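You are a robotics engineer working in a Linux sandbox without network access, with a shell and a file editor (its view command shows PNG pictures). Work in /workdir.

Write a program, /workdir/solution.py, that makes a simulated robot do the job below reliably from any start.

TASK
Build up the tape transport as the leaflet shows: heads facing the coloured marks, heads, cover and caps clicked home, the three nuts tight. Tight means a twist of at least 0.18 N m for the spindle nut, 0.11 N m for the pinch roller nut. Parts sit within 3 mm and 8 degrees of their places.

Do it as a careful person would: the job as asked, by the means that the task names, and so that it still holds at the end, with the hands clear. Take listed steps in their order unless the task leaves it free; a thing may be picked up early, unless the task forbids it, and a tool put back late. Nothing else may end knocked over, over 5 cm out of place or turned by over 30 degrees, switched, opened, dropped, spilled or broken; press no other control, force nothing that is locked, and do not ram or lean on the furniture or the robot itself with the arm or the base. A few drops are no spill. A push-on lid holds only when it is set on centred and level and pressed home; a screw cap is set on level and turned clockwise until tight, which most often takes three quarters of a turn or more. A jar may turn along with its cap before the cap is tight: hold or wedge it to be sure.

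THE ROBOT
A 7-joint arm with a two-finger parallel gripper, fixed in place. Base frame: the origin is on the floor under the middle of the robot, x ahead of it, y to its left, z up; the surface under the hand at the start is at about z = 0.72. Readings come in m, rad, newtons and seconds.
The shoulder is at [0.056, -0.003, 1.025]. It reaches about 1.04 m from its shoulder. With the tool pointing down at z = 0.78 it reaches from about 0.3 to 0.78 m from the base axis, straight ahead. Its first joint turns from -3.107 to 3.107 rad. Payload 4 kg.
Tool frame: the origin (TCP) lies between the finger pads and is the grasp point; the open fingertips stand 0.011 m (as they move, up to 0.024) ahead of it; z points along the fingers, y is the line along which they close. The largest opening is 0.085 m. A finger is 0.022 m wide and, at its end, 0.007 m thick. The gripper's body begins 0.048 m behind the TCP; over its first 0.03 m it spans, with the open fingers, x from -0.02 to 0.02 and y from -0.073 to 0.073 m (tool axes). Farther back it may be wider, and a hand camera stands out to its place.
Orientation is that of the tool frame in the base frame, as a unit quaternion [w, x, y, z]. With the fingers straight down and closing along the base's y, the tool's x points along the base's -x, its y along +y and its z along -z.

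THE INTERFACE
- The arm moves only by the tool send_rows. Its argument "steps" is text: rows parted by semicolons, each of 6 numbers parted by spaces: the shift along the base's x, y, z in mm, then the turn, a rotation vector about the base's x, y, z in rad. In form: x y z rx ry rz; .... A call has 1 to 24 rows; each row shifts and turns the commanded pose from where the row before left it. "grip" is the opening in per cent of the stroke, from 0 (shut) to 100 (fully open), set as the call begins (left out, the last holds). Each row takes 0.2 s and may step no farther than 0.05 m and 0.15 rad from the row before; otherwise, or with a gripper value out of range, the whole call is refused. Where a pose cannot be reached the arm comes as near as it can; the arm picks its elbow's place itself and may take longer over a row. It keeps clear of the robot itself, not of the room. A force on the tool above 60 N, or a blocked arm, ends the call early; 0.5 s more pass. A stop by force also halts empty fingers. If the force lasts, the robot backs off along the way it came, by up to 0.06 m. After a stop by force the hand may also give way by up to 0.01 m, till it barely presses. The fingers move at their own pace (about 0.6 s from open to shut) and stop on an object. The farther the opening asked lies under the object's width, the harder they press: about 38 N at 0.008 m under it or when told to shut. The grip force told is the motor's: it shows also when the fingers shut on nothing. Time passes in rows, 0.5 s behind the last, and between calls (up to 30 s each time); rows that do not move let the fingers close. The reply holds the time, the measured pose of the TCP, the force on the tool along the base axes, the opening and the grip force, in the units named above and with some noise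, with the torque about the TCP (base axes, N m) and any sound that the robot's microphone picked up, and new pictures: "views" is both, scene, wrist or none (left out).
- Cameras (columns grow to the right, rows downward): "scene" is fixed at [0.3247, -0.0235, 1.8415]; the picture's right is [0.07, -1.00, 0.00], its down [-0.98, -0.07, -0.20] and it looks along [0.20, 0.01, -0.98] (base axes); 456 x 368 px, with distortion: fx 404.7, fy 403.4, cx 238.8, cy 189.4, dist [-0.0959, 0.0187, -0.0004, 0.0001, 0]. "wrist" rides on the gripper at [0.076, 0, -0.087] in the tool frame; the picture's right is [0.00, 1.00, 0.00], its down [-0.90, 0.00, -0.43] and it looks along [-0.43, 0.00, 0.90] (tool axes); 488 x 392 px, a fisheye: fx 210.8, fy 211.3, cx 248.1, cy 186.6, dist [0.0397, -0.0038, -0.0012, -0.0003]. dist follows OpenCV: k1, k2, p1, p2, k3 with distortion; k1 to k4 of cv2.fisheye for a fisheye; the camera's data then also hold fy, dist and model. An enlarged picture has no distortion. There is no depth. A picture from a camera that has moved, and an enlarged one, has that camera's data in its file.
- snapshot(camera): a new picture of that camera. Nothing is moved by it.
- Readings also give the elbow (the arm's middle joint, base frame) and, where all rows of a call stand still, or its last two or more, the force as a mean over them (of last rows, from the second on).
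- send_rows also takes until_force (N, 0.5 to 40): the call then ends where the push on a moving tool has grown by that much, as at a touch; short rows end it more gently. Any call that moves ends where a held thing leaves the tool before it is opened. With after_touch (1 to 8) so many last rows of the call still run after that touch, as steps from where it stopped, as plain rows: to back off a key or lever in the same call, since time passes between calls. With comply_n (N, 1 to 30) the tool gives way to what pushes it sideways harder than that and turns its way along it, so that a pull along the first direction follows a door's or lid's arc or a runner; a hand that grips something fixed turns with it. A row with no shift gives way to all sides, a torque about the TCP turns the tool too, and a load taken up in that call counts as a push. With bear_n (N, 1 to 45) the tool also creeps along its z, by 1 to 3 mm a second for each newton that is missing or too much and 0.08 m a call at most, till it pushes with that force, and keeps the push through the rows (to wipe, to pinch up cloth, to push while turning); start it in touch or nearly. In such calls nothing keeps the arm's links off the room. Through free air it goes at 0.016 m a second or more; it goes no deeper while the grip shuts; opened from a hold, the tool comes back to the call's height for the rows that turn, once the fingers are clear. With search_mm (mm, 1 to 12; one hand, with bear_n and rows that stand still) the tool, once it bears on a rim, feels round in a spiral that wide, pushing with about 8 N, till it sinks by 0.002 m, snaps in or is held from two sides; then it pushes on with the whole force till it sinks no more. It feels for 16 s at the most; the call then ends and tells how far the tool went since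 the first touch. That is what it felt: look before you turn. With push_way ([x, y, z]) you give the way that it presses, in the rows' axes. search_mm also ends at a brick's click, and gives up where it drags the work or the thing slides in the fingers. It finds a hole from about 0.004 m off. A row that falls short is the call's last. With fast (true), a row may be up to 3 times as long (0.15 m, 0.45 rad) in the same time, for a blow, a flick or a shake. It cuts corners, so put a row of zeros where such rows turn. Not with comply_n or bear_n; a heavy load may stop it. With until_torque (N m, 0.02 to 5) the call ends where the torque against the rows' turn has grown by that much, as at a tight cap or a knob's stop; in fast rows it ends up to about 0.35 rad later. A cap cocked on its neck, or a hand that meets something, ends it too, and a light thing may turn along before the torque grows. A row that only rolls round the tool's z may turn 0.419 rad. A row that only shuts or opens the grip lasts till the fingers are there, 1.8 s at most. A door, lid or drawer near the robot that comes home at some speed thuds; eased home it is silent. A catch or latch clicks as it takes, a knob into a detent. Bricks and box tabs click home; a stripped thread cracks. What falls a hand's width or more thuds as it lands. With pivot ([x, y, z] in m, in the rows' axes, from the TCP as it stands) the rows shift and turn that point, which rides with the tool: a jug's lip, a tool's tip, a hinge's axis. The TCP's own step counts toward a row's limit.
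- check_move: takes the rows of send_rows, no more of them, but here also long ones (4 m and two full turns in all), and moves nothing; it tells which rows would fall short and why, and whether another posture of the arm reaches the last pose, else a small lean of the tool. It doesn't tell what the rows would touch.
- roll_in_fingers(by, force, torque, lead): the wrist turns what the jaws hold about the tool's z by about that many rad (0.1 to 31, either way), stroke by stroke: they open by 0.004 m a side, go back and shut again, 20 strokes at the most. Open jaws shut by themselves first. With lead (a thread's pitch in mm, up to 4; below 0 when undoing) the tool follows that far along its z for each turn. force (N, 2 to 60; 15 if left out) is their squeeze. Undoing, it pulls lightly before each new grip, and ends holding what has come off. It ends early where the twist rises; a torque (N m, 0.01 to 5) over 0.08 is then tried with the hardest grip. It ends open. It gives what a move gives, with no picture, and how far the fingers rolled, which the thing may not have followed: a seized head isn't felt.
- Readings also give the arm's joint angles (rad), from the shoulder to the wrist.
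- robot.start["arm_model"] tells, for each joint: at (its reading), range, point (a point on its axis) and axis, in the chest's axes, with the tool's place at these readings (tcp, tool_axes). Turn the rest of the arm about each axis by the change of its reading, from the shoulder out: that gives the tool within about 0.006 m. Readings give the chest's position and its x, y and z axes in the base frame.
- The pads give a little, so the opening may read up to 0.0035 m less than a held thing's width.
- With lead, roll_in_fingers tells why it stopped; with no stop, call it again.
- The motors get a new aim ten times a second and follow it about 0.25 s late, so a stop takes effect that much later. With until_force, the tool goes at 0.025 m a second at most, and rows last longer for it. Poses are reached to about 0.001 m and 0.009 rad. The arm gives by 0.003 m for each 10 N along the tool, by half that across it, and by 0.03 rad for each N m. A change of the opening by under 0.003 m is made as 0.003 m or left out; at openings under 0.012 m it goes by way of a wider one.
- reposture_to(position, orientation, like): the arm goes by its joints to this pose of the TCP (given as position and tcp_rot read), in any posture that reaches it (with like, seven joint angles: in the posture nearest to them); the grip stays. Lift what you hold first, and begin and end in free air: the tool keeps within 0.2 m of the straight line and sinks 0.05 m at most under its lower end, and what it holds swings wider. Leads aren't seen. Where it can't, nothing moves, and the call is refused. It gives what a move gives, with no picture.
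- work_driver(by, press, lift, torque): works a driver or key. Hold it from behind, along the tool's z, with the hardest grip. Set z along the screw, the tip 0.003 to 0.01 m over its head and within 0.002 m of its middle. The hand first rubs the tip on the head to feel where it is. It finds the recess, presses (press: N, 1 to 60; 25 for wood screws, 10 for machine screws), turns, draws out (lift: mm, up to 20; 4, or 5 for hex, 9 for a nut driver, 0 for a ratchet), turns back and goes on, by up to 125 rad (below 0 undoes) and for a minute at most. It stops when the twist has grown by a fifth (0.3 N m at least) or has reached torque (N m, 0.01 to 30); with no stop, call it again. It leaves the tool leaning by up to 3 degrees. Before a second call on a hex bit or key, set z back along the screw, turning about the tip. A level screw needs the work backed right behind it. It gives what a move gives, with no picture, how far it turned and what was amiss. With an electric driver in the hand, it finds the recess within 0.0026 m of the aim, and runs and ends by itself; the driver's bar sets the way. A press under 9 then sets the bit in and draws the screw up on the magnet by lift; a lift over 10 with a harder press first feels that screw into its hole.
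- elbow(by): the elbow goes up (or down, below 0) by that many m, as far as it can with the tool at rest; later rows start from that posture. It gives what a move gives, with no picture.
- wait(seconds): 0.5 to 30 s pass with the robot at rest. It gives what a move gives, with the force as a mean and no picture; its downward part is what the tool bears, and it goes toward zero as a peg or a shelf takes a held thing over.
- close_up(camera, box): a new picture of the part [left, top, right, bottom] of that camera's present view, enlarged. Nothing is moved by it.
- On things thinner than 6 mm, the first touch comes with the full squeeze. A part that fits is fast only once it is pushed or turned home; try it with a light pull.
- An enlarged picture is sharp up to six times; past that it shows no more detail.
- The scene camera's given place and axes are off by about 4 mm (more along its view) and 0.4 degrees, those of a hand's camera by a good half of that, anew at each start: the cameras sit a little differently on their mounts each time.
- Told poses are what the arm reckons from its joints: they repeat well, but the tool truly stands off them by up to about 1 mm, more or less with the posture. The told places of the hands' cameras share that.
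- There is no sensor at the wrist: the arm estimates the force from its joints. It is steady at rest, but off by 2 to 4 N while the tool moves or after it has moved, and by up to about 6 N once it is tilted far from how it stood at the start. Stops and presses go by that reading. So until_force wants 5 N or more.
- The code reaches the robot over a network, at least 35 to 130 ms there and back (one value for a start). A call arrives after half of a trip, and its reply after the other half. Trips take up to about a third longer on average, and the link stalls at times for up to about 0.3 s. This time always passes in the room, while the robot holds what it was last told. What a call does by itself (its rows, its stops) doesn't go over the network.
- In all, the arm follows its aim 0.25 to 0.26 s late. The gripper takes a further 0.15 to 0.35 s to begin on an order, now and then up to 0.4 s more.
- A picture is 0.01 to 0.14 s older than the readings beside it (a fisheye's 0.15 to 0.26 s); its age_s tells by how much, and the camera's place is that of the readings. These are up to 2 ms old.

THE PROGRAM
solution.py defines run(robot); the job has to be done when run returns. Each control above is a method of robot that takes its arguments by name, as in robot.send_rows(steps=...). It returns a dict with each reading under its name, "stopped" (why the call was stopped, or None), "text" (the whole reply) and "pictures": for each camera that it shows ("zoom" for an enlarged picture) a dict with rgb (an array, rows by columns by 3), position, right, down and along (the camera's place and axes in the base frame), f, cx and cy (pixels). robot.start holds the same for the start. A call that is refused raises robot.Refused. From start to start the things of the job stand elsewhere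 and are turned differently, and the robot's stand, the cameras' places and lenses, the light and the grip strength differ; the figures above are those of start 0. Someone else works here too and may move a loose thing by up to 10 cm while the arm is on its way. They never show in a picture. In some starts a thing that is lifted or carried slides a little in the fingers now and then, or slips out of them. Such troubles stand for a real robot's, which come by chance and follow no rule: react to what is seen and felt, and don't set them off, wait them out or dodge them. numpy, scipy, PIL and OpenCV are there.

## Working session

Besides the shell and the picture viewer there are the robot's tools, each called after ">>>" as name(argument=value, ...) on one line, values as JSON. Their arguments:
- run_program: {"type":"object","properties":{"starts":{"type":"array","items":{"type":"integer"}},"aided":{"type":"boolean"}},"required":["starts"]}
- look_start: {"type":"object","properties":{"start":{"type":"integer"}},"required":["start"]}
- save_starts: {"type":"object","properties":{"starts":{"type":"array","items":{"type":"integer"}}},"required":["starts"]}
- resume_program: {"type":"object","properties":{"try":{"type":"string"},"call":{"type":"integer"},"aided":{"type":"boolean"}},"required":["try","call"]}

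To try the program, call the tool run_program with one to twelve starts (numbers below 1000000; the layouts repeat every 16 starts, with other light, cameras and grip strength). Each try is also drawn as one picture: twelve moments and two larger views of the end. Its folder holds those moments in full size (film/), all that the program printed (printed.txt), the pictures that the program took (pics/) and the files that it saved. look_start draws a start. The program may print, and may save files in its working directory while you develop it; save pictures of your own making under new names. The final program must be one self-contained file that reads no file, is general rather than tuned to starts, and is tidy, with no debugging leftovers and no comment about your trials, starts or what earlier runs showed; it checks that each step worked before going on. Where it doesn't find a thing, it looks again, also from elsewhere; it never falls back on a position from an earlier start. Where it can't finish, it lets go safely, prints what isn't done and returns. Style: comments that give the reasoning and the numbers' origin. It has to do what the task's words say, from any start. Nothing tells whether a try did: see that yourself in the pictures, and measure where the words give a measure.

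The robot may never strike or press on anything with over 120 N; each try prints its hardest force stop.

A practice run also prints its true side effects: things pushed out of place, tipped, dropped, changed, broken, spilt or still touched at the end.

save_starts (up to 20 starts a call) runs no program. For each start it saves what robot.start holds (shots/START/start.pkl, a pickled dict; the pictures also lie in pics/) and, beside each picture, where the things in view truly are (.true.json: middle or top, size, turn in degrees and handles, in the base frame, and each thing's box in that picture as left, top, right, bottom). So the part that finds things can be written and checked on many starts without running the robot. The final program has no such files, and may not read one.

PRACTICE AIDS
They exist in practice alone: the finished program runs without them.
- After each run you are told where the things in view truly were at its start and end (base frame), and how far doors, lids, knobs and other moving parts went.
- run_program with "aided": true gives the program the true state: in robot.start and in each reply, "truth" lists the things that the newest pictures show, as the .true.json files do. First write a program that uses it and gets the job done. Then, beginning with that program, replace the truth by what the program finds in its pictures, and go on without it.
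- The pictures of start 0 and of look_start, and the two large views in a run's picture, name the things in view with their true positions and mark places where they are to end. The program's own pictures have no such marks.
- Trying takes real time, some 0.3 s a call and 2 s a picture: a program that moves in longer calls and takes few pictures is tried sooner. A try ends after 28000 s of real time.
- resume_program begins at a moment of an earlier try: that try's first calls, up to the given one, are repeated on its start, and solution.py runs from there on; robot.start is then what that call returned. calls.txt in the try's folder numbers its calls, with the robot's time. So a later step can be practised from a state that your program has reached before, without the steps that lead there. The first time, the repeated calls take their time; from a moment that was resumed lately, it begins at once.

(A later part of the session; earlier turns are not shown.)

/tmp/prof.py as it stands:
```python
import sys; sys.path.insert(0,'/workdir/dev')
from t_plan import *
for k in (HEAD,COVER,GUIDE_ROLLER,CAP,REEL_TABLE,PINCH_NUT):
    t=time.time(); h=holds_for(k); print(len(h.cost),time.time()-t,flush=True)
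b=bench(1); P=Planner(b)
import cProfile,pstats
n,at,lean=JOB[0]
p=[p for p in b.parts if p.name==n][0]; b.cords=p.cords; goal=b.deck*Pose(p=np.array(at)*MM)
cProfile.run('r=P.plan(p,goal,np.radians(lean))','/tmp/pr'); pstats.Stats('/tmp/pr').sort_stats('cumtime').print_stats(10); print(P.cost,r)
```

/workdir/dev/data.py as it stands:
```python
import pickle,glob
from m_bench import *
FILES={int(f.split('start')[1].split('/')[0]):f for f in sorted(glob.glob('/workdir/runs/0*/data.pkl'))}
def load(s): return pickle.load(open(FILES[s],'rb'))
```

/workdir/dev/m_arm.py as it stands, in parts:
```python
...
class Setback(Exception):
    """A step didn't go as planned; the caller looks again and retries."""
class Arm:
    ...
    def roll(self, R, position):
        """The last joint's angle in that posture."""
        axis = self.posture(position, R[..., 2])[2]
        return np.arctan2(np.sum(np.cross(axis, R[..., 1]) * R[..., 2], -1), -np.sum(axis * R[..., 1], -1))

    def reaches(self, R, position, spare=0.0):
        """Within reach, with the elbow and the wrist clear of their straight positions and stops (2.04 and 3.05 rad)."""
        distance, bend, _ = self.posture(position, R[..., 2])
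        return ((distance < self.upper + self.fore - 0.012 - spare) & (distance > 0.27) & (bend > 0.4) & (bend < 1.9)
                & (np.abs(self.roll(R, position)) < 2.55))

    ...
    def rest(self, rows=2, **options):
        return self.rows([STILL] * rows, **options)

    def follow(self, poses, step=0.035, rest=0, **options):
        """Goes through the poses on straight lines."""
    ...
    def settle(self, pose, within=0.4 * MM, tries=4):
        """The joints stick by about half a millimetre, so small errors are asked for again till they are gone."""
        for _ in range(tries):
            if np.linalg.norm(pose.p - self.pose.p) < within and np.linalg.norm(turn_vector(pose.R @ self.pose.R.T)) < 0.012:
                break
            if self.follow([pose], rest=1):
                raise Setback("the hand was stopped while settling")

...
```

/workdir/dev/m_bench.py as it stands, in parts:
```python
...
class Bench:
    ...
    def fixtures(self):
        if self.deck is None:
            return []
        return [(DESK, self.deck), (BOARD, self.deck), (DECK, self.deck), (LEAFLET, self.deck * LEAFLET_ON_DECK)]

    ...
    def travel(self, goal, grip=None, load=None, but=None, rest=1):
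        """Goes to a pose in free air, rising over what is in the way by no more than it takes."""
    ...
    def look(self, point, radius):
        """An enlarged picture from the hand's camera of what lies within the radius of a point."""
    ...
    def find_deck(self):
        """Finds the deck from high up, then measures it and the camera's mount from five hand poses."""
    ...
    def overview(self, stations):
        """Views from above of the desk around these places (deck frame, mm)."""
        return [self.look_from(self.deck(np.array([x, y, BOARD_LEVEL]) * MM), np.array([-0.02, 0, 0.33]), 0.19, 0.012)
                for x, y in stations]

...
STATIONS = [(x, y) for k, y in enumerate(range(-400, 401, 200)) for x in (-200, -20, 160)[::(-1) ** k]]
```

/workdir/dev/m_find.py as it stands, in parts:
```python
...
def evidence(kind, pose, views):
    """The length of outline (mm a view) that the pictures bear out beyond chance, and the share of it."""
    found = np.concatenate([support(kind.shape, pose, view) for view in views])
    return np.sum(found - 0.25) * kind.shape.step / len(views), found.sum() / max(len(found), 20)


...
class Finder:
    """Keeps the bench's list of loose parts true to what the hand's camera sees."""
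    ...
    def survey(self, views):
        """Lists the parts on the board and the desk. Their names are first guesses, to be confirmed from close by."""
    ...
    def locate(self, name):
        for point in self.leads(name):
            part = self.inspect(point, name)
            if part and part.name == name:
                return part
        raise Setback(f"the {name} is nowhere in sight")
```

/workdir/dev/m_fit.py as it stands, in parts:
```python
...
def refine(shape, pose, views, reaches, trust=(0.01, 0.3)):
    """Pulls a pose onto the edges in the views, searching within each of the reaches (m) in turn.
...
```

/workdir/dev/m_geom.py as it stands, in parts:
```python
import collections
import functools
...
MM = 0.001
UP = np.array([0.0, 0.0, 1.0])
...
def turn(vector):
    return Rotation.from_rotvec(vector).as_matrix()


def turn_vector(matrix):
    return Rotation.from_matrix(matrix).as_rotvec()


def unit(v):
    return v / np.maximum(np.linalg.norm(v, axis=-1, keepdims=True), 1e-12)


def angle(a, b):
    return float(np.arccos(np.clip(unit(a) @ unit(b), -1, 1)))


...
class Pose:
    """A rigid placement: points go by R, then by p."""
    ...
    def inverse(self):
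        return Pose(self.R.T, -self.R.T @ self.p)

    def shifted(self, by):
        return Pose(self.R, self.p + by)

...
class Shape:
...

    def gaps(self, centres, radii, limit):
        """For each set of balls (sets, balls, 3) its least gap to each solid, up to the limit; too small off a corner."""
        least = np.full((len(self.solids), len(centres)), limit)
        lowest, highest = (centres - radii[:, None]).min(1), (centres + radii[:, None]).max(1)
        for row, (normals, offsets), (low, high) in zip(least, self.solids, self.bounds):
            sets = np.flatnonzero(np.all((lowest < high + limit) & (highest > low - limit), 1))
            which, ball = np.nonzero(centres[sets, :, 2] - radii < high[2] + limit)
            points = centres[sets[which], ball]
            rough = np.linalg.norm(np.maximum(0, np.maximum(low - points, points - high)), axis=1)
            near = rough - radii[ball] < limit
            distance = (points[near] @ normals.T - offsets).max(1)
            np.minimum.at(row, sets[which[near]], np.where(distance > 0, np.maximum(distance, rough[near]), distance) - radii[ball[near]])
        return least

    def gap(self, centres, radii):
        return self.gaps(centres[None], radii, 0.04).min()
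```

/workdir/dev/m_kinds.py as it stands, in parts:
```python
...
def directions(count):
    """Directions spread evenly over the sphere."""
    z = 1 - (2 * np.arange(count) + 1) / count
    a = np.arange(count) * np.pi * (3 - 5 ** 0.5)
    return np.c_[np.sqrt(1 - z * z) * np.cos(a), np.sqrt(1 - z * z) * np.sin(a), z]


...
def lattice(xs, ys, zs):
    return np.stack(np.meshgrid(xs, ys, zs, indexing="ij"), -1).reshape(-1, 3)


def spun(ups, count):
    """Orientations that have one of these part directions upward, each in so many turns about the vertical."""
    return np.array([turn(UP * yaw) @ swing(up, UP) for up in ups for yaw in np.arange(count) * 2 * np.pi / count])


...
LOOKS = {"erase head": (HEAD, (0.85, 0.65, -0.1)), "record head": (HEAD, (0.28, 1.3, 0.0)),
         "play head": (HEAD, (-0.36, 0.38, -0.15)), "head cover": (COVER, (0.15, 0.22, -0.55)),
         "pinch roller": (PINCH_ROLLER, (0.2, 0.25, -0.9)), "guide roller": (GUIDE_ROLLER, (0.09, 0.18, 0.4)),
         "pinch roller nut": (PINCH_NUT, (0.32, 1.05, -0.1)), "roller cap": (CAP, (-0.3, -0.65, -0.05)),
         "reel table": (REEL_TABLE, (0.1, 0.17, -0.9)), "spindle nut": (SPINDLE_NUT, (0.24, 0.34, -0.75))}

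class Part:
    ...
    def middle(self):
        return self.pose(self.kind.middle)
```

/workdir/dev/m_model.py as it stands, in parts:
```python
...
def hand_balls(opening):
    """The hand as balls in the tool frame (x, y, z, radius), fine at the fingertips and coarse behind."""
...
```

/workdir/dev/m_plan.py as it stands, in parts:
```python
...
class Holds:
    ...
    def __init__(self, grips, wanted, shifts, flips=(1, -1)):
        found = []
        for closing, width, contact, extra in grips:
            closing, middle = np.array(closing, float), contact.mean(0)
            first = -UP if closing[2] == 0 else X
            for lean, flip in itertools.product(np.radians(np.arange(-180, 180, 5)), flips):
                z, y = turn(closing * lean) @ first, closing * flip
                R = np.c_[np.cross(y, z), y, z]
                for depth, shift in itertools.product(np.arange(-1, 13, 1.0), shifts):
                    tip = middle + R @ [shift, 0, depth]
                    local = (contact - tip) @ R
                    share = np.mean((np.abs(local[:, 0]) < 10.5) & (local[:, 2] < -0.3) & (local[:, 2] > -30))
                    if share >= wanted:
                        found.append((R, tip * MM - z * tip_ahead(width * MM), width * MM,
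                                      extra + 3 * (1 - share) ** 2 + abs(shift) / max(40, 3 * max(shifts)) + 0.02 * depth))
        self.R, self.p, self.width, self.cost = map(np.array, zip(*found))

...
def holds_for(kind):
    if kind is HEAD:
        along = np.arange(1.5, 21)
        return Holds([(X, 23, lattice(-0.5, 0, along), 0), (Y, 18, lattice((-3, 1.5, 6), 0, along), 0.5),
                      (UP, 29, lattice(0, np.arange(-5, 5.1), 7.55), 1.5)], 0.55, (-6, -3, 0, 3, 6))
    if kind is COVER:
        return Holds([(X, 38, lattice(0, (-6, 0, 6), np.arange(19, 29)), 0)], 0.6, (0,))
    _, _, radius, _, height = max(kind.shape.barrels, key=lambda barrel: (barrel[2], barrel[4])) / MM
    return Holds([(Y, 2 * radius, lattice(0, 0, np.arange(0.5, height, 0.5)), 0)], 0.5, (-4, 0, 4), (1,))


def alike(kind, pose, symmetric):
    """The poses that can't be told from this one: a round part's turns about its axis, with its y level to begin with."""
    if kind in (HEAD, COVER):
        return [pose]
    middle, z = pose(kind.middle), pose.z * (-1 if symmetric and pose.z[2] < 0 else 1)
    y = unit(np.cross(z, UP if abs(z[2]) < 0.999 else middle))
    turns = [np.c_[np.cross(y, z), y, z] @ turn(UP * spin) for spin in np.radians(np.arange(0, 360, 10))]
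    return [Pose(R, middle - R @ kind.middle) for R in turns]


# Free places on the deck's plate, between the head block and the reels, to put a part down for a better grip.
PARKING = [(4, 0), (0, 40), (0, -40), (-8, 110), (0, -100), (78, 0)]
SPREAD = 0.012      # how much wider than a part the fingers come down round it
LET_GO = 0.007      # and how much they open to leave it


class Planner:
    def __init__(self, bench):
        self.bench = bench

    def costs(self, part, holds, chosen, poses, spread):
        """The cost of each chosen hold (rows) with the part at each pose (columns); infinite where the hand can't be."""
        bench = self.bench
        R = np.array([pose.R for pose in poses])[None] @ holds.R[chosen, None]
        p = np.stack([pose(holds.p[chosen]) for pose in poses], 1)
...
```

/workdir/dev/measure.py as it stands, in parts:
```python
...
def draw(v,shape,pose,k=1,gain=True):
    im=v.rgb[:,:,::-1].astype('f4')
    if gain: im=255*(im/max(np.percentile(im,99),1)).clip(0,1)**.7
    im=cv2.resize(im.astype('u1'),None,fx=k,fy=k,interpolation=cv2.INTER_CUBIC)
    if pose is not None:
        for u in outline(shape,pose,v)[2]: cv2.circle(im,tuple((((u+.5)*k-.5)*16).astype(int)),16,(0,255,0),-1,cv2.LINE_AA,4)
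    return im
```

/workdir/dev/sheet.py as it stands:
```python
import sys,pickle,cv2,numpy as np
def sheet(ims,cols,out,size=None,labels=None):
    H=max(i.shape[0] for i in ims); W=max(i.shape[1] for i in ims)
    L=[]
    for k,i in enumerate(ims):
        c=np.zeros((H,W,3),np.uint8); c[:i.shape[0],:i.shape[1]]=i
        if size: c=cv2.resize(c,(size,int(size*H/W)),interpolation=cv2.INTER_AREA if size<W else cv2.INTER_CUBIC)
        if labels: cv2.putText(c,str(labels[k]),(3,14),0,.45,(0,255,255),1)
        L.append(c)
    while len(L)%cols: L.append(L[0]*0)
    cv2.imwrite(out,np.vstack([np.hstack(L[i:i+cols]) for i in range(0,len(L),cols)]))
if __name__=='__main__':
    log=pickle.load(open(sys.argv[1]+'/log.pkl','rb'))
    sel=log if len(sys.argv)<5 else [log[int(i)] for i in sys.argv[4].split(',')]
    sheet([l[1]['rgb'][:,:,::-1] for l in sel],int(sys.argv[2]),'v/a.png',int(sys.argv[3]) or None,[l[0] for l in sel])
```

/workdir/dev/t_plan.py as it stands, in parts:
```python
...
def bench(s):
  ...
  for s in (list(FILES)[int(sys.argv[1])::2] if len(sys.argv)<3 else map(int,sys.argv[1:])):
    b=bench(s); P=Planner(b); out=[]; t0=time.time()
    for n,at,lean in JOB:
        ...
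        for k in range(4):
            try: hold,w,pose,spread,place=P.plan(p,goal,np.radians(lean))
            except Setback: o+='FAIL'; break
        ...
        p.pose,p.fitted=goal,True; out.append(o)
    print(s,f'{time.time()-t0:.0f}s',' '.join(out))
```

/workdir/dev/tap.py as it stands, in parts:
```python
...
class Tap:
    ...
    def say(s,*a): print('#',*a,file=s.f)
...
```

```bash
cd /workdir/dev; export OMP_NUM_THREADS=1 OPENBLAS_NUM_THREADS=1; python - <<'E'
s=open('m_geom.py').read()
old=s[s.index("    def gaps(self, centres, radii, limit):"):s.index("    def gap(self, centres, radii):")]
new='''    def gaps(self, centres, radii, limit):
        """For each solid, its least gap to each set of balls (3, balls, sets), up to the limit; too small off a corner."""
        least = np.full((len(self.solids), centres.shape[2]), limit)
        lowest, highest = (centres - radii[:, None]).min(1), (centres + radii[:, None]).max(1)
        for row, (normals, offsets), (low, high) in zip(least, self.solids, self.bounds):
            sets = np.flatnonzero(np.all((lowest < high[:, None] + limit) & (highest > low[:, None] - limit), 0))
            if not len(sets):
                continue
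            points = centres[..., sets]
            rough = np.linalg.norm(points - np.clip(points, low[:, None, None], high[:, None, None]), axis=0)
            near = rough - radii[:, None] < limit
            distance = (normals @ points[:, near] - offsets[:, None]).max(0)
            rough[near] = np.where(distance > 0, np.maximum(distance, rough[near]), distance)
            row[sets] = np.minimum((rough - radii[:, None]).min(0), limit)
        return least

'''
s=s.replace(old,new).replace("return self.gaps(centres[None], radii, 0.04).min()","return self.gaps(centres.T[..., None], radii, 0.04).min()")
open('m_geom.py','w').write(s)

s=open('m_plan.py').read()
s=s[:s.index("class Planner:")]+'''def gaps_round(bench, part, centres, radii):
    """Gaps from sets of balls (3, balls, sets) to the cords and to every solid but the part's own."""
    limit, flat = 0.01, centres.reshape(3, -1)
    low, high = flat.min(1) - radii.max() - limit, flat.max(1) + radii.max() + limit
    things = [(shape, pose, 0) for shape, pose in bench.fixtures()]
    # Loose parts are less surely placed than fitted ones, so they get 2 mm more.
    things += [(other.kind.shape, other.pose, 0 if other.fitted else 2 * MM) for other in bench.parts
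               if other is not part and np.all(np.abs(other.middle - (low + high) / 2) < (high - low) / 2 + other.kind.radius)]
    gaps = [shape.gaps((pose.R.T @ (flat - pose.p[:, None])).reshape(centres.shape), radii + margin, limit)
            for shape, pose, margin in things]
    if len(bench.cords):
        distance = cKDTree(bench.cords).query(flat.T, distance_upper_bound=0.016)[0].reshape(centres.shape[1:])
        gaps.append(np.minimum((distance - radii[:, None]).min(0), limit)[None])
    return np.vstack(gaps)


class Costs:
    """The cost of each hold (rows) with the part at each of some poses (columns); infinite where the hand can't be.

    At first only the fingertips' corners are tested, which gives a bound. The whole hand is tested when asked for.
    """

    def __init__(self, bench, part, holds, poses, spread, allowed=True, extra=0.0):
        self.bench, self.part, self.holds, self.spread = bench, part, holds, spread
        self.R, self.p = np.array([pose.R for pose in poses]), np.array([pose.p for pose in poses])
        rows, columns = np.nonzero((holds.R[:, :, 2] @ self.R[:, 2].T < -0.45) & np.reshape(allowed, (-1, 1)))
        R, p = self.hand(rows, columns)
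        fine = bench.arm.reaches(R, p) & bench.arm.reaches(R, p - 0.03 * R[..., 2]) & bench.arm.reaches(R, p + 0.03 * UP, -0.006)
        self.base = np.full((len(holds.cost), len(poses)), np.inf)
        self.base[rows, columns] = np.where(fine, 3 * (1 + R[:, 2, 2]) + 0.1 * bench.arm.roll(R, p) ** 2, np.inf)
        self.base += extra
        self.cost, self.tested = self.base.copy(), np.isinf(self.base)
        self.test(rows[fine], columns[fine], False)

    def hand(self, rows, columns):
        return self.R[columns] @ self.holds.R[rows], np.einsum("nij,nj->ni", self.R[columns], self.holds.p[rows]) + self.p[columns]

    def test(self, rows, columns, whole):
        for width in np.unique(self.holds.width[rows]):
            # The open hand, and the fingertips once more where they end up and on their way in.
            balls = hand_balls(width + self.spread)
            balls = np.vstack([balls, hand_balls(width)[:42], balls[:42] - [0, 0, 0.012, 0]]) if whole else balls[[28, 29, 40, 41]]
            at = rows[self.holds.width[rows] == width], columns[self.holds.width[rows] == width]
            R, p = self.hand(*at)
            gaps = gaps_round(self.bench, self.part, balls[:, :3] @ R.transpose(1, 2, 0) + p.T[:, None], balls[:, 3])
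            crowding = 1.5 * np.sum(np.exp(-gaps / 0.002) - np.exp(-5), 0)
            self.cost[at] = np.where(gaps.min(0) > 1.2 * MM, self.base[at] + crowding, np.inf)
            self.tested[at] = whole | np.isinf(self.cost[at])


def cheapest(extra, *tables):
    """The least sum of a hold's extra cost and its costs in the tables, each (table, columns); that hold; its columns."""
    while True:
        total = extra + sum(table.cost[:, columns].min(1) for table, columns in tables)
        rows = np.argsort(total)[:80]
        picks = [columns[table.cost[np.ix_(rows, columns)].argsort(1)[:, :3]] for table, columns in tables]
        if np.isinf(total[rows[0]]) or all(table.tested[rows[0], pick[0, 0]] for (table, _), pick in zip(tables, picks)):
            return total[rows[0]], rows[0], [pick[0, 0] for pick in picks]
        for (table, _), pick in zip(tables, picks):
            i, j = np.nonzero(~table.tested[rows[:, None], pick] & np.isfinite(total[rows, None]))
            table.test(rows[i], pick[i, j], True)


def parking(bench, part):
    """Poses at the first free parking place, lying every way that the part can, and their upward directions."""
    kind = part.kind
    for x, y in PARKING:
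        poses, ups = [], []
        for up in kind.rests + ([X] if kind not in (HEAD, COVER) else []):
            for R in spun([up], 24):
                under = -((kind.shape.points - kind.middle) @ R[2]).min()
                poses.append(bench.deck * Pose(R, np.array([x * MM, y * MM, under]) - R @ kind.middle))
                ups.append(up)
        centres = np.array([pose(kind.shape.points[::3]) for pose in poses]).T
        centres[2] = np.maximum(centres[2], bench.deck.p[2] + 6.5 * MM)
        free = np.flatnonzero(gaps_round(bench, part, centres, np.full(centres.shape[1], 6 * MM)).min(0) > 0)
        if len(free) > 0.2 * len(poses):
            return [poses[i] for i in free], [ups[i] for i in free]
    raise Setback("no free place to put a part down")


Plan = collections.namedtuple("Plan", "hold width spread met parking cost")


def plan(bench, part, goal, most_lean):
    """A hold with its width and spread, the part's pose as that hold meets it, and a parking pose.

    That is None if one hold does for taking and fitting; otherwise it is the pose from which the part gets on best.
    """
    kind, holds = part.kind, holds_for(part.kind)
    poses, spread = alike(kind, part.pose, kind.symmetric), SPREAD
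    taking = Costs(bench, part, holds, poses, spread), np.arange(len(poses))
    if np.isinf(cheapest(0, taking)[0]):
        # Out of easy reach: the fingers come askew and turn the part square as they close.
        turns = [turn(UP * yaw) @ turn(np.cross(UP, unit(part.middle)) * lean) for yaw in (-0.4, -0.2, 0, 0.2, 0.4) for lean in (0, -0.17)]
        extra = np.repeat([10 * np.sum(turn_vector(T) ** 2) for T in turns], len(poses[::3]))
        poses, spread = [Pose(T @ pose.R, part.middle - T @ pose.R @ kind.middle) for T in turns for pose in poses[::3]], 2 * SPREAD
        taking = Costs(bench, part, holds, poses, spread, extra=extra), np.arange(len(poses))
    goals, square = alike(kind, goal, False), -holds.R[:, 2, 2]
    fitting = Costs(bench, part, holds, goals, LET_GO, square > np.cos(most_lean + 0.01), 6 * (1 - square[:, None])), np.arange(len(goals))
    cost, i, (j, _) = cheapest(holds.cost, taking, fitting)
    best = Plan(holds.pose(i), holds.width[i], spread, poses[j], None, cost)
    if cost > 6:
        places, ups = parking(bench, part)
        leaving = Costs(bench, part, holds, places, LET_GO, np.isfinite(taking[0].cost).any(1))
        retaking = Costs(bench, part, holds, places, SPREAD, np.isfinite(fitting[0].cost).any(1))
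        for k, (place, up) in enumerate(zip(places, ups)):
            column = np.array([k])
            # A part that needs turning over gets there by steps, each with its top a quarter turn nearer to up.
            further = 30 + 10 * angle(up, UP) + 20 * (up @ part.pose.R[2] > 0.9)
            onward = 2 + min(further, cheapest(holds.cost, (retaking, column), fitting)[0])
            if onward < best.cost:
                cost, i, (j, _) = cheapest(holds.cost + onward, taking, (leaving, column))
                if cost < best.cost:
                    best = Plan(holds.pose(i), holds.width[i], spread, poses[j], place, cost)
    if np.isinf(best.cost):
        raise Setback(f"no way to get hold of the {part.name}")
    return best
'''
open('m_plan.py','w').write(s)
s=open('t_plan.py').read()
s=s.replace("P=Planner(b); ","").replace("hold,w,pose,spread,place=P.plan(p,goal,np.radians(lean))","hold,w,spread,pose,place,cost=plan(b,p,goal,np.radians(lean))").replace("P.cost","cost").replace("' '.join(out))","' '.join(out),flush=True)")
open('t_plan.py','w').write(s)
s=open('/tmp/prof.py').read().replace("; P=Planner(b)","").replace("P.plan(p,","plan(b,p,").replace("P.cost,r","r")
open('/tmp/prof.py','w').write(s)
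E
timeout 400 python /tmp/prof.py; timeout 200 python t_plan.py 0 7
```

```text
24258 0.40987110137939453
1648 0.030549287796020508
2592 0.04208993911743164
2592 0.041777610778808594
2592 0.041774749755859375
2592 0.043120622634887695
Sun Dec 27 01:25:24 2026    /tmp/pr

         304592 function calls (304560 primitive calls) in 0.815 seconds

   Ordered by: cumulative time
   List reduced from 172 to 10 due to restriction <10>

   ncalls  tottime  percall  cumtime  percall filename:lineno(function)
        1    0.000    0.000    0.815    0.815 {built-in method builtins.exec}
        1    0.001    0.001    0.815    0.815 <string>:1(<module>)
        1    0.002    0.002    0.813    0.813 /workdir/dev/m_plan.py:146(plan)
       96    0.017    0.000    0.579    0.006 /workdir/dev/m_plan.py:99(test)
      134    0.005    0.000    0.538    0.004 /workdir/dev/m_plan.py:112(cheapest)
      104    0.030    0.000    0.411    0.004 /workdir/dev/m_plan.py:62(gaps_round)
      651    0.167    0.000    0.369    0.001 /workdir/dev/m_geom.py:152(gaps)
        5    0.018    0.004    0.257    0.051 /workdir/dev/m_plan.py:84(__init__)
    14589    0.155    0.000    0.155    0.000 {method 'reduce' of 'numpy.ufunc' objects}
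      197    0.004    0.000    0.139    0.001 /workdir/dev/m_model.py:86(hand_balls)


Plan(hold=<m_geom.Pose object at 0x7f76d61dde50>, width=np.float64(0.023), spread=0.024, met=<m_geom.Pose object at 0x7f76d61dc8f0>, parking=<m_geom.Pose object at 0x7f76d624fa10>, cost=np.float64(8.565626671661468))
0 3s rh:9(0w29)5(60w23,30) ph:7(6w23)5(60w23,30) hc:1(15,15) pr:1(0,0) gr:1(0,0) gr:1(17,15) prn:1(0,0) rc:1(0,0) rc:1(1,0) rt:1(0,0) rt:1(3,15) sn:1(0,0) sn:1(0,0)
7 3s eh:7(1w23)5(60w23,30) rh:8(10w23)5(60w23,30) ph:7(0w23)5(60w23,30) hc:1(10*,5) pr:1(0,0) gr:1(5,5) gr:1(0,0) prn:1(0,0) rc:1(0,0) rc:1(0,0) rt:1(0,0) rt:1(3,0) sn:1(1,0) sn:1(0,0)
```

```bash
cd /workdir/dev; export OMP_NUM_THREADS=1 OPENBLAS_NUM_THREADS=1; (timeout 500 python t_plan.py 0 > /tmp/a0 2>&1 & timeout 500 python t_plan.py 1 > /tmp/a1 2>&1; wait); cat /tmp/a0 /tmp/a1
```

```text
1 9s eh:9(7*w23)5(60w23,30) rh:12(11w23)5(60w23,30) ph:9(20w23)5(60w23,30) hc:0(1,0) pr:49(35)68(0)68(0)68(0) gr:1(4,0) gr:1(0,0) prn:1(0,0) rc:1(0,0) rc:1(1,0) rt:1(3,0) rt:1(0,0) sn:5(20)1(0,0) sn:1(0,0)
10 10s eh:8(5w23)5(60w23,30) rh:5(55w23,35) ph:6(50w23,40) hc:5(45)0(0,0) pr:1(15,0) gr:2(15,5) gr:68(5)68(0)68(0)68(0) prn:1(0,0) rc:1(0,0) rc:1(0,0) rt:1(5,5) rt:50(29)67(48)50(40)66(46) sn:2(41,0) sn:1(0,0)
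14 4s eh:5(55w23,35) rh:6(50w23,40) ph:9(1w29)5(60w23,30) hc:4(27*,25) pr:1(23,0) gr:1(35,5) gr:2(30,10) prn:1(0,0) rc:1(0,0) rc:1(0,0) rt:1(5,5) rt:6(23)1(0,0) sn:1(0,0) sn:4(5)1(0,0)
8 3s eh:9(5w23)5(60w23,30) rh:7(5w23)5(60w23,30) ph:8(5w23)5(60w23,30) hc:2(25,25) pr:1(0,0) gr:1(0,0) gr:1(0,0) prn:2(43,0) rc:1(0,0) rc:1(5,5) rt:1(14,15) rt:1(13,5) sn:1(0,0) sn:1(0,0)
19 7s eh:7(0w23)5(60w23,30) rh:1(1w23,0) ph:7(0w23)5(60w23,30) hc:1(10,5) pr:1(0,0) gr:1(1,0) gr:1(10,10) prn:1(0,0) rc:1(0,0) rc:1(0,0) rt:50(32)67(44)51(40)66(50) rt:1(0,0) sn:4(5)1(0,0) sn:1(0,0)
22 3s eh:9(4w29)5(60w23,30) rh:7(5w23)5(60w23,30) ph:7(0w23)5(60w23,30) hc:1(5,5) pr:1(1,0) gr:1(5,5) gr:1(0,0) prn:1(0,0) rc:1(0,0) rc:1(0,0) rt:1(0,0) rt:1(12,10) sn:1(0,0) sn:1(0,0)
28 8s eh:7(1w23)5(60w23,30) rh:5(50w23,40) ph:69(5w29)68(40w18)12(40w23)6(55w23,35) hc:FAIL pr:1(0,0) gr:1(0,0) gr:1(0,0) prn:4(5)1(0,0) rc:1(0,0) rc:2(10,10) rt:1(0,0) rt:50(27)67(53)51(40)66(51) sn:1(0,0) sn:1(29,0)
31 3s eh:10(10w29)5(60w23,30) rh:10(38w29)5(60w23,30) ph:8(5w23)5(60w23,30) hc:4(33)0(5,5) pr:1(5,5) gr:1(0,0) gr:1(0,0) prn:1(0,0) rc:1(0,0) rc:1(0,0) rt:1(0,0) rt:1(10,10) sn:1(1,0) sn:1(32,0)
0 3s rh:9(0w29)5(60w23,30) ph:7(6w23)5(60w23,30) hc:1(15,15) pr:1(0,0) gr:1(0,0) gr:1(17,15) prn:1(0,0) rc:1(0,0) rc:1(1,0) rt:1(0,0) rt:1(3,15) sn:1(0,0) sn:1(0,0)
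11 2s eh:7(0w23)5(60w23,30) rh:6(50w23,40) ph:5(55w23,35) hc:1(8*,5) pr:1(0,0) gr:2(32,5) gr:1(36,5) prn:1(0,0) rc:1(0,0) rc:1(0,0) rt:1(0,0) rt:1(3,15) sn:1(31,0) sn:1(0,0)
7 3s eh:7(1w23)5(60w23,30) rh:8(10w23)5(60w23,30) ph:7(0w23)5(60w23,30) hc:1(10*,5) pr:1(0,0) gr:1(5,5) gr:1(0,0) prn:1(0,0) rc:1(0,0) rc:1(0,0) rt:1(0,0) rt:1(3,0) sn:1(1,0) sn:1(0,0)
18 4s eh:7(0w23)5(60w23,30) rh:8(4w23)5(60w23,30) ph:5(61w23,30) hc:1(10,10) pr:1(5,5) gr:2(30,10) gr:1(0,0) prn:4(5)1(0,0) rc:1(0,0) rc:2(10,10) rt:FAIL rt:1(3,15) sn:1(0,0) sn:1(0,0)
20 4s eh:7(0w23)5(55w23,35) rh:5(55w23,35) ph:7(0w23)5(60w23,30) hc:1(5,5) pr:1(16,0) gr:1(0,0) gr:1(0,0) prn:1(0,0) rc:1(5,5) rc:1(0,0) rt:6(24)1(0,0) rt:7(31*)1(0,0) sn:1(0,0) sn:1(0,0)
25 3s eh:7(1w23)5(60w23,30) rh:6(50w23,40) ph:7(0w23)5(60w23,30) hc:1(20,20) pr:1(5,5) gr:1(0,0) gr:1(0,0) prn:1(0,0) rc:1(0,0) rc:1(0,0) rt:1(0,0) rt:1(2,5) sn:1(0,0) sn:1(0,0)
29 4s eh:7(0w23)5(60w23,30) rh:7(0w23)5(60w23,30) ph:7(0w23)5(60w23,30) hc:1(20,20) pr:1(1,0) gr:1(1,0) gr:6(4)1(0,0) prn:1(0,0) rc:1(1,0) rc:1(1,0) rt:1(0,0) rt:1(13,15) sn:1(0,0) sn:1(0,0)
```

```bash
cd /workdir/dev; export OMP_NUM_THREADS=1 OPENBLAS_NUM_THREADS=1; cat > /tmp/dbg.py <<'E'
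import sys; sys.path.insert(0,'/workdir/dev')
from t_plan import *
for s,n in ((1,'pinch roller'),(10,'reel table'),(19,'reel table'),(28,'reel table'),(18,'reel table'),(28,'head cover'),(10,'guide roller')):
    b=bench(s)
    for p in b.parts:
        if p.name!=n: continue
        q=b.deck.inverse()*p.pose; b.cords=p.cords
        h=holds_for(p.kind); poses=alike(p.kind,p.pose,p.kind.symmetric); T=Costs(b,p,h,poses,SPREAD)
        nb=np.isfinite(T.base).sum(); n1=np.isfinite(T.cost).sum(); T.test(*np.nonzero(np.isfinite(T.cost)),True) if n1 else 0
        ok=np.isfinite(T.cost).any(1); lean=np.degrees(np.arccos(-h.R[ok,2,2]))
        print(s,n,(q(p.kind.middle)*1000).round(),q.z.round(2),'r',np.hypot(*p.middle[:2]).round(2),'cords',len(p.cords),nb,n1,np.isfinite(T.cost).sum(),np.unique(lean.round()))
E
python /tmp/dbg.py
```

```text
1 pinch roller [ 192. -388.  -38.] [ 0.01 -0.63  0.77] r 0.94 cords 72 1340 111 25 [65. 70. 75. 80.]
10 reel table [ 39. 228. -32.] [0. 0. 1.] r 0.77 cords 0 10723 1711 445 [ 5. 10. 15. 20. 25.]
10 reel table [ 32. 391. -36.] [0.01 0.35 0.94] r 0.87 cords 0 3177 352 51 [40. 45. 50. 55. 60.]
19 reel table [206. 267. -35.] [0.38 0.03 0.92] r 0.84 cords 0 4633 411 75 [35. 40. 45. 50. 55. 60. 70.]
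19 reel table [ 21. 292. -33.] [0. 0. 1.] r 0.68 cords 0 17820 2808 645 [ 0.  5. 10. 15.]
28 reel table [ 66. 218. -32.] [0. 0. 1.] r 0.73 cords 0 15078 3247 1096 [ 0.  5. 10. 15. 20. 25.]
28 reel table [ 95. 388. -34.] [0.02 0.39 0.92] r 0.85 cords 0 4021 462 89 [35. 40. 45. 50. 55.]
18 reel table [187. 337. -34.] [0.   0.03 1.  ] r 0.87 cords 0 4591 11 0 []
18 reel table [-23. 392. -37.] [0.   0.31 0.95] r 0.73 cords 0 10066 1053 267 [10. 15. 20. 25. 30. 35. 40. 45. 50. 55. 60.]
28 head cover [206. 286. -27.] [0.17 0.11 0.98] r 0.89 cords 0 28 28 14 [65. 70.]
10 guide roller [  94. -392.  -40.] [-0.02  0.17  0.99] r 0.68 cords 262 17747 1191 82 [ 0.  5. 10. 15. 20. 25. 30. 35. 40. 45. 50.]
10 guide roller [ 224. -350.  -41.] [-1.    0.05 -0.01] r 0.8 cords 0 5186 283 221 [ 95. 100. 105. 110. 115.]
```

```bash
cd /workdir/dev; export OMP_NUM_THREADS=1 OPENBLAS_NUM_THREADS=1; python - <<'E'
s=open('m_plan.py').read()
s=s.replace("""[(X, 38, lattice(0, (-6, 0, 6), np.arange(19, 29)), 0)], 0.6, (0,))""","""[(X, 38, lattice(0, (y - 4, y, y + 4), np.arange(19, 29)), abs(y) / 12) for y in (0, -32, 32)], 0.6, (0,))""")
s=s.replace("0.5, (-4, 0, 4), (1,))","0.5, (-8, -4, 0, 4, 8), (1,))")
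s=s.replace("abs(shift) / max(40, 3 * max(shifts))","(shift / 10) ** 2")
old=s[s.index("def alike("):s.index("# Free places on the deck")]
new='''def alike(kind, pose, symmetric):
    """The poses that can't be told from this one: a round part's turns about its axis, with its y level to begin with."""
    if kind in (HEAD, COVER):
        return [pose]
    middle, turns = pose(kind.middle), []
    for z in [z for z in (pose.z, -pose.z) if z[2] > -0.5] if symmetric else [pose.z]:
        y = unit(np.cross(z, UP if abs(z[2]) < 0.999 else middle))
        turns += [np.c_[np.cross(y, z), y, z] @ turn(UP * spin) for spin in np.radians(np.arange(0, 360, 10))]
    return [Pose(R, middle - R @ kind.middle) for R in turns]


def askew(part):
    """Poses that a part out of easy reach is turned into by fingers that come askew as they close, and their costs."""
    middle, poses, costs = part.middle, [], []
    for yaw, lean in itertools.product((-0.4, -0.2, 0, 0.2, 0.4), (0, -0.17)):
        T = turn(UP * yaw) @ turn(np.cross(UP, unit(middle * [1, 1, 0])) * lean)
        for pose in alike(part.kind, part.pose, part.kind.symmetric)[::3]:
            poses.append(Pose(T @ pose.R, middle - T @ pose.R @ part.kind.middle))
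            costs.append(4 + 10 * (yaw ** 2 + 3 * lean ** 2))
    return poses, np.array(costs)


'''
s=s.replace(old,new)
old=s[s.index("    poses, spread = alike(kind, part.pose, kind.symmetric), SPREAD"):]
new='''    goals, square = alike(kind, goal, False), -holds.R[:, 2, 2]
    fitting = Costs(bench, part, holds, goals, LET_GO, square > np.cos(most_lean + 0.01), 6 * (1 - square[:, None])).whole
    best = Plan(*[None] * 5, np.inf)
    for (poses, extra), spread in ((alike(kind, part.pose, kind.symmetric), 0.0), SPREAD), (askew(part), 2 * SPREAD):
        if best.cost < 12:
            break
        taking = Costs(bench, part, holds, poses, spread, extra=extra).whole
        cost, i, (j, _) = cheapest(holds.cost, taking, fitting)
        if cost < best.cost:
            best = Plan(holds.pose(i), holds.width[i], spread, poses[j], None, cost)
        if best.cost < 6:
            break
        places, ups = parking(bench, part)
        leaving = Costs(bench, part, holds, places, LET_GO, np.isfinite(taking[0].cost).any(1))
        retaking = Costs(bench, part, holds, places, SPREAD, np.isfinite(fitting[0].cost).any(1))
        for k, (place, up) in enumerate(zip(places, ups)):
            column = np.array([k])
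            # A part that needs turning over gets there by steps, each with its top a quarter turn nearer to up.
            further = 30 + 10 * angle(up, UP) + 20 * (up @ part.pose.R[2] > 0.9 and part.pose.p[2] > bench.deck.p[2] - 0.005)
            onward = 2 + min(further, cheapest(holds.cost, (retaking, column), fitting)[0])
            if onward < best.cost:
                cost, i, (j, _) = cheapest(holds.cost + onward, taking, (leaving, column))
                if cost < best.cost:
                    best = Plan(holds.pose(i), holds.width[i], spread, poses[j], place, cost)
    if np.isinf(best.cost):
        raise Setback(f"no way to get hold of the {part.name}")
    return best
'''
s=s.replace(old,new)
s=s.replace("""        self.test(rows[fine], columns[fine], False)
""","""        self.test(rows[fine], columns[fine], False)
        self.whole = self, np.arange(len(poses))
""")
s=s.replace("""        for up in kind.rests + ([X] if kind not in (HEAD, COVER) else []):""","""        # A round part may also be left on its side, or leaning so little that it sinks flat.
        for up in kind.rests + ([] if kind in (HEAD, COVER) else [X, unit(UP + 0.3 * X), unit(UP + 0.6 * X)]):""")
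open('m_plan.py','w').write(s)
E
(timeout 500 python t_plan.py 0 > /tmp/a0 2>&1 & timeout 500 python t_plan.py 1 > /tmp/a1 2>&1; wait); cat /tmp/a0 /tmp/a1 | sed -E 's/ [a-z]+:[0-2]\([0-9,]+\)//g'
```

```text
1 10s eh:13(10*w23)5(60w23,30) rh:12(11w23)5(60w23,30) ph:9(20w23)5(60w23,30) pr:6(35)1(26,5) sn:5(20)1(17,0)
10 8s eh:8(5w23)5(60w23,30) rh:5(55w23,35) ph:6(50w23,40) hc:5(45)0(0,0) gr:7(32)1(21,10) rt:4(29)1(26,5)
14 8s eh:5(55w23,35) rh:6(50w23,40) ph:10(1w29)5(60w23,30) hc:8(24*,20) rt:4(23)0(17,0) sn:4(10)1(17,0)
8 4s eh:9(5w23)5(60w23,30) rh:7(5w23)5(60w23,30) ph:8(10w23)5(60w23,30)
19 7s eh:7(0w23)5(60w23,30) rh:1(1w23,0) ph:7(0w23)5(60w23,30) rt:4(19)1(26,5) sn:4(5)1(0,0)
22 4s eh:9(4w29)5(60w23,30) rh:7(5w23)5(60w23,30) ph:7(0w23)5(60w23,30)
28 8s eh:7(1w23)5(60w23,30) rh:5(50w23,40) ph:49(5w29)57(20*w29)7(0w23)5(60w23,30) hc:9(53)1(5,5) prn:4(5)1(0,0) rt:3(19)1(26,5)
31 4s eh:10(10w29)5(60w23,30) rh:10(38w29)5(60w23,30) ph:8(5w23)5(60w23,30) hc:4(33)0(5,5)
0 4s rh:9(0w29)5(60w23,30) ph:7(6w23)5(60w23,30)
11 3s eh:7(0w23)5(60w23,30) rh:6(50w23,40) ph:5(55w23,35) hc:5(10*,10)
7 4s eh:7(1w23)5(60w23,30) rh:8(10w23)5(60w23,30) ph:7(0w23)5(60w23,30) hc:6(9*,0)
18 8s eh:7(0w23)5(60w23,30) rh:8(4w23)5(60w23,30) ph:5(61w23,30) prn:4(5)1(0,0) rt:11(28*)0(17,0)
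20 7s eh:7(0w23)5(55w23,35) rh:5(55w23,35) ph:7(0w23)5(60w23,30) rt:4(24)0(17,0) rt:5(29)0(17,0)
25 4s eh:7(1w23)5(60w23,30) rh:6(50w23,40) ph:7(0w23)5(60w23,30)
29 6s eh:7(0w23)5(60w23,30) rh:7(0w23)5(60w23,30) ph:7(0w23)5(60w23,30) gr:4(4)1(26,5)
```

```bash
cd /workdir/dev; python - <<'E'
s=open('m_plan.py').read()
s=s.replace("""            onward = 2 + min(further, cheapest(holds.cost, (retaking, column), fitting)[0])
""","""            onward = 2 + min(further, cheapest(holds.cost, (retaking, column), fitting)[0]) + 12 * np.arccos(np.abs(up).max())
""")
open('m_plan.py','w').write(s)
from data import *
d=load(0)
for t in d['truth']:
    if t['name'] in('play head','head cover','spindle nut') or 'deck' in t['name'] or 'post' in t['name']: print(t)
print([t['name'] for t in d['truth']])
E
ls ../runs/012_start21 ../runs/009_start0; head -c 1500 ../runs/009_start0/calls.txt
```

```text
{'name': 'play head', 'centre': [0.809, -0.046, 0.741], 'size': [0.018, 0.023, 0.029], 'yaw': -101.0, 'tilt': 90, 'foot_top_z': [0.732, 0.75]}
{'name': 'head cover', 'centre': [0.742, 0.408, 0.745], 'size': [0.116, 0.038, 0.029], 'yaw': -109.0, 'tilt': 14, 'foot_top_z': [0.72, 0.77]}
{'name': 'spindle nut', 'centre': [0.543, 0.248, 0.738], 'size': [0.028, 0.028, 0.013], 'yaw': 127.0, 'tilt': 0, 'foot_top_z': [0.732, 0.745]}
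{'name': 'spindle nut', 'centre': [0.422, 0.38, 0.727], 'size': [0.028, 0.028, 0.013], 'yaw': -29.0, 'tilt': 0, 'foot_top_z': [0.72, 0.733]}
['reel table', 'guide roller', 'reel table', 'guide roller', 'pinch roller', 'erase head', 'record head', 'play head', 'head cover', 'spindle nut', 'roller cap', 'spindle nut', 'roller cap', 'pinch roller nut', 'red synthesiser plug', 'red synthesiser plug', 'red synthesiser lead', 'blue synthesiser lead', 'tape transport', 'brown work board', 'tape transport leaflet', 'microphone leaflet']
../runs/009_start0:
calls.txt
data.pkl
film
film.png
log.txt
pics
printed.txt
solution.py

../runs/012_start21:
calls.txt
film
film.png
log.txt
pics
printed.txt
solution.py
1 4.3 s send_rows
2 4.4 s close_up
3 8.9 s send_rows
4 9.0 s close_up
5 12.8 s send_rows
6 12.8 s close_up
7 18.0 s send_rows
8 18.0 s close_up
9 23.4 s send_rows
10 23.5 s close_up
11 27.3 s send_rows
12 27.3 s close_up
13 33.0 s send_rows
14 33.8 s send_rows
15 33.8 s close_up
16 36.2 s send_rows
17 36.3 s close_up
18 38.6 s send_rows
19 38.7 s close_up
20 41.1 s send_rows
21 41.1 s close_up
22 43.3 s send_rows
23 43.4 s close_up
24 45.3 s send_rows
25 45.4 s close_up
26 47.8 s send_rows
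27 47.8 s close_up
28 50.2 s send_rows
29 50.3 s close_up
30 52.7 s send_rows
31 52.7 s close_up
32 55.1 s send_rows
33 55.1 s close_up
34 57.5 s send_rows
35 57.6 s close_up
36 59.8 s send_rows
37 59.8 s close_up
38 62.2 s send_rows
39 62.2 s close_up
40 64.6 s send_rows
41 64.7 s close_up
42 67.8 s send_rows
43 67.9 s close_up
44 73.3 s send_rows
45 74.8 s send_rows
46 74.9 s close_up
47 78.9 s send_rows
48 79.0 s close_up
49 80.7 s send_rows
50 80.8 s close_up
51 82.2 s send_rows
52 82.2 s close_up
53 84.0 s send_rows
54 84.0 s close_up
55 86.0 s send_rows
56 86.1 s close_up
57 90.8 s send_rows
58 90.9 s close_up
59 92.7 s send_rows
60 92.7 s close_up
61 94.5 s send_rows
62 94.6 s close_up
63 96.1 s send_rows
64 96.2 s close_up
65 97.8 s send_rows
66 97.8 s close_up
67 101.2 s send_rows
68 101.3 s close_up
69 103.4 s send_rows
70 103.5 s close_up
71 105.3 s send_rows
72 105.3 s close_up
73 107.1 s send_rows
74 107.2 s close_up
75 111.1 s send_rows
76 111.2 s close_up
77 115.6 s send_rows
```

View /workdir/start0/pics/000_scene.png

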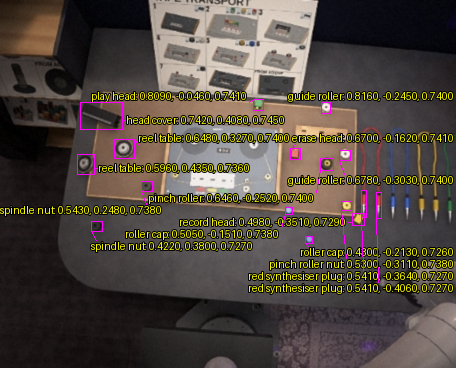

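```bash
cd /workdir/dev; python - <<'E'
s=open('m_plan.py').read()
s=s.replace('"hold width spread met parking cost"','"hold width spread met target final cost"')
s=s.replace("Plan(*[None] * 5, np.inf)","Plan(*[None] * 6, np.inf)")
s=s.replace("""        cost, i, (j, _) = cheapest(holds.cost, taking, fitting)
        if cost < best.cost:
            best = Plan(holds.pose(i), holds.width[i], spread, poses[j], None, cost)""","""        cost, i, (j, k) = cheapest(holds.cost, taking, fitting)
        if cost < best.cost:
            best = Plan(holds.pose(i), holds.width[i], spread, poses[j], goals[k], True, cost)""")
s=s.replace("poses[j], place, cost)","poses[j], place, False, cost)")
s=s.replace('''    """A hold with its width and spread, the part's pose as that hold meets it, and a parking pose.

    That is None if one hold does for taking and fitting; otherwise it is the pose from which the part gets on best.
    """''','''    """A hold with its width and spread, the part's pose as that hold meets it, and the pose to take it to.

    That is final if one hold does for taking and fitting; otherwise it is the parking pose from which it gets on best.
    """''')
open('m_plan.py','w').write(s)
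s=open('t_plan.py').read()
s=s.replace("hold,w,spread,pose,place,cost=plan(b,p,goal,np.radians(lean))","hold,w,spread,pose,place,final,cost=plan(b,p,goal,np.radians(lean)); place=None if final else place")
open('t_plan.py','w').write(s)
E
cat > m_work.py <<'E'
from m_plan import *


# ---------------------------------------------------------------- taking, carrying and fitting

Step = collections.namedtuple("Step", "name place seat entry most_lean fastening")
SECOND_TIER = COLLAR_TOP + 16

JOB = ([Step(name, at, BLOCK_TOP, BLOCK_TOP + 6.9, 42, "click") for name, at in SLOTS.items()]
       + [Step("head cover", COVER_PLACE, BLOCK_TOP, PIN_TOP, 25, "click"),
          Step("pinch roller", PINCH_POST, COLLAR_TOP, PINCH_TOP, 20, None)]
       + [Step("guide roller", at, COLLAR_TOP, GUIDE_TOP, 20, None) for at in GUIDE_POSTS]
       + [Step("pinch roller nut", PINCH_POST, SECOND_TIER, PINCH_TOP, 0, 0.11)]
       + [Step("roller cap", at, SECOND_TIER, GUIDE_TOP, 10, "click") for at in GUIDE_POSTS]
       + [Step("reel table", at, COLLAR_TOP, SPINDLE_TOP, 20, None) for at in SPINDLES]
       + [Step("spindle nut", at, SECOND_TIER, SPINDLE_TOP, 0, 0.18) for at in SPINDLES])


class Worker:
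    def __init__(self, robot):
        self.robot, self.bench = robot, Bench(robot)
        self.arm, self.finder = self.bench.arm, Finder(self.bench)
        self.held = None      # the held part's pose in the tool frame

    def seat_of(self, step):
        return self.bench.deck * Pose(p=np.array([*step.place, step.seat]) * MM)

    def confirm(self, part):
        """From just before the grasp: how far the part lies off where it was measured."""
        kind = part.kind
        view = self.bench.look(part.middle, kind.radius + 0.012)
        view.screens += self.bench.fixtures()[2:]
        seen = refine(kind.shape, part.pose, [view], np.array([2.5, 2, 1.5, 1, 0.7]) * MM, (0.001, 0.02))
        if evidence(kind, seen, [view])[1] < 0.3:
            raise Setback(f"the {part.name} isn't where it was")
        off, sight = seen(kind.middle) - part.middle, unit(part.middle - view.camera.p)
        return off - sight * (off @ sight)

    def take(self, part, way):
        bench, arm = self.bench, self.arm
        grasp = way.met * way.hold
        bench.travel(grasp.shifted(-0.03 * grasp.z), way.width + way.spread, rest=2)
        grasp = grasp.shifted(self.confirm(part))
        arm.settle(grasp.shifted(-0.03 * grasp.z), 0.7 * MM)
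        if arm.follow([grasp], 0.005, until_force=9) and (grasp.p - arm.pose.p) @ grasp.z > 2 * MM:
            arm.follow([grasp.shifted(-0.03 * grasp.z)])
            raise Setback(f"the fingers met something on their way to the {part.name}")
        arm.settle(grasp, 0.6 * MM, 2)
        arm.rest(1, grip=0)
        self.held = arm.pose.inverse() * way.met.shifted(grasp.p - (way.met * way.hold).p)
        self.held.p[1] = way.hold.inverse().p[1]
        if arm.follow([arm.pose.shifted(UP * 0.03)], 0.01) or not -4.5 * MM < arm.opening - way.width < 2 * MM:
            raise Setback(f"the {part.name} isn't in the fingers as planned")

    def load(self, part):
        points = self.held(part.kind.shape.points[::4])
        return np.c_[points, np.full(len(points), 1.5 * MM)]

    def measure_hold(self, part):
        """Fits the held part in the tool frame."""
        kind, bench = part.kind, self.bench
        view = bench.look(self.arm.pose(self.held(kind.middle)), kind.radius + 0.025)
        inhand = copy.copy(view)
        inhand.camera, inhand.screens = view.tool.inverse() * view.camera, [(view.screens[0][0], Pose())]
        self.held = refine(kind.shape, self.held, [inhand], np.array([2.5, 2, 1.5, 1, 0.7]) * MM,
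                           (0.002, 0.0005, 0.0007, 0.02, 0.1, 0.02))
        return view, evidence(kind, self.held, [inhand])[1]

    def hover(self, part, target, height):
        self.bench.travel(target.shifted(UP * height) * self.held.inverse(), load=self.load(part), but=part, rest=2)
        return self.measure_hold(part)

    def let_go(self, way):
        arm = self.arm
        arm.rest(1, grip=way.width + LET_GO)
        self.held = None
        arm.follow([arm.pose.shifted(-0.03 * arm.pose.z)], 0.01)
E
sed -i 's/^import collections$/import collections\nimport copy/' m_geom.py
sed -n 1,52p measure.py | grep -n "def draw" -A14
```

```text
46:def draw(v,shape,pose,k=1,gain=True):
47-    im=v.rgb[:,:,::-1].astype('f4')
48-    if gain: im=255*(im/max(np.percentile(im,99),1)).clip(0,1)**.7
49-    im=cv2.resize(im.astype('u1'),None,fx=k,fy=k,interpolation=cv2.INTER_CUBIC)
50-    if pose is not None:
51-        for u in outline(shape,pose,v)[2]: cv2.circle(im,tuple((((u+.5)*k-.5)*16).astype(int)),16,(0,255,0),-1,cv2.LINE_AA,4)
52-    return im
```

```bash
cd /workdir/dev; cat > drv.py <<'E'
"""dev helpers: checkpoints, truth comparison, pictures"""
import pickle,sys,traceback
from m_work import *
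import m_kinds
from tap import Tap
from measure import draw
KINDS={k:v for k,v in vars(m_kinds).items() if isinstance(v,Kind)}
class P(pickle.Pickler):
    def persistent_id(s,o):
        if isinstance(o,Tap): return 'robot'
        if isinstance(o,Kind): return [k for k,v in KINDS.items() if v is o][0]
def ck(w,*more):
    r=w.robot; P(open(f'ck_{r.n}.pkl','wb')).dump((r.n,w,more)); r.say('CHECKPOINT',r.n)
def restore(robot,fn):
    class U(pickle.Unpickler):
        def persistent_load(s,k): return robot if k=='robot' else KINDS[k]
    robot.n,w,more=U(open('/workdir/runs/'+fn,'rb')).load(); return w,more
def dk(w,p): return (w.bench.deck.inverse()(p)*1000).round(1).tolist()
def truth(w,name,near):
    T=[t for t in w.robot.truth or [] if t['name']==name]
    if not T: return None
    t=min(T,key=lambda t:np.linalg.norm(np.array(t['centre'])-near))
    return f"true-est {((np.array(t['centre'])-near)*1000).round(1).tolist()} yaw {t.get('yaw')} tilt {t.get('tilt')} z {t.get('foot_top_z')}"+''.join(f' {k}={v}' for k,v in t.items() if k not in('name','centre','size','yaw','tilt','foot_top_z','box'))
def pic(w,tag,view,shape=None,pose=None):
    cv2.imwrite(f'{w.robot.n:04d}_{tag}.png',draw(view,shape,pose))
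E
cat > ../solution.py <<'E'
import sys; sys.path.insert(0,'/workdir/dev')
from drv import *
def fetch(w,step):
    r,b,arm=w.robot,w.bench,w.arm; goal=w.seat_of(step)
    while True:
        part=w.finder.locate(step.name); r.say(step.name,dk(w,part.middle),part.score,truth(w,step.name,part.middle))
        way=plan(b,part,goal,np.radians(step.most_lean)); r.say('plan',way.width,way.final,way.cost,way.hold.p.round(4),turn_vector(way.hold.R).round(2))
        w.take(part,way); h0=w.held
        view,ev=w.hover(part,way.target,(step.entry-step.seat+5)*MM if way.final else .012)
        r.say('held',ev,((w.held(part.kind.middle)-h0(part.kind.middle))*1000).round(1),turn_vector(w.held.R@h0.R.T).round(3),truth(w,step.name,arm.pose(w.held(part.kind.middle))))
        pic(w,'held',view,part.kind.shape,view.tool*w.held)
        if way.final: return part,way
        arm.follow([way.target.shifted(-UP*.001)*w.held.inverse()],.004,until_force=6)
        w.let_go(way); part.pose=way.target
def run(robot):
    r=Tap(robot); w=Worker(r); b=w.bench; arm=w.arm
    b.find_deck(); w.finder.survey(b.overview(STATIONS)); ck(w)
    r.say([(p.name,round(p.score,2)) for p in b.parts])
    step=JOB[0]; part,way=fetch(w,step); ck(w,part,way)
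    seat=way.target*w.held.inverse()
    arm.settle(seat.shifted(UP*.009))
    arm.follow([seat.shifted(-UP*.002)],.003,until_force=7)
    def rep(): r.say('off seat',((arm.pose.p-seat.p)*1000).round(1),arm.force)
    rep()
    for n in (10,15,20,25,30):
        arm.rest(8,bear_n=n,push_way=[0,0,-1]); rep()
    arm.follow([arm.pose.shifted(UP*.004)],rest=2); rep()
    w.let_go(way); v=b.look(way.target.p,.04); pic(w,'done',v,part.kind.shape,way.target); r.say(truth(w,step.name,way.target(part.kind.middle)))
E
```

```text
(no output)
```

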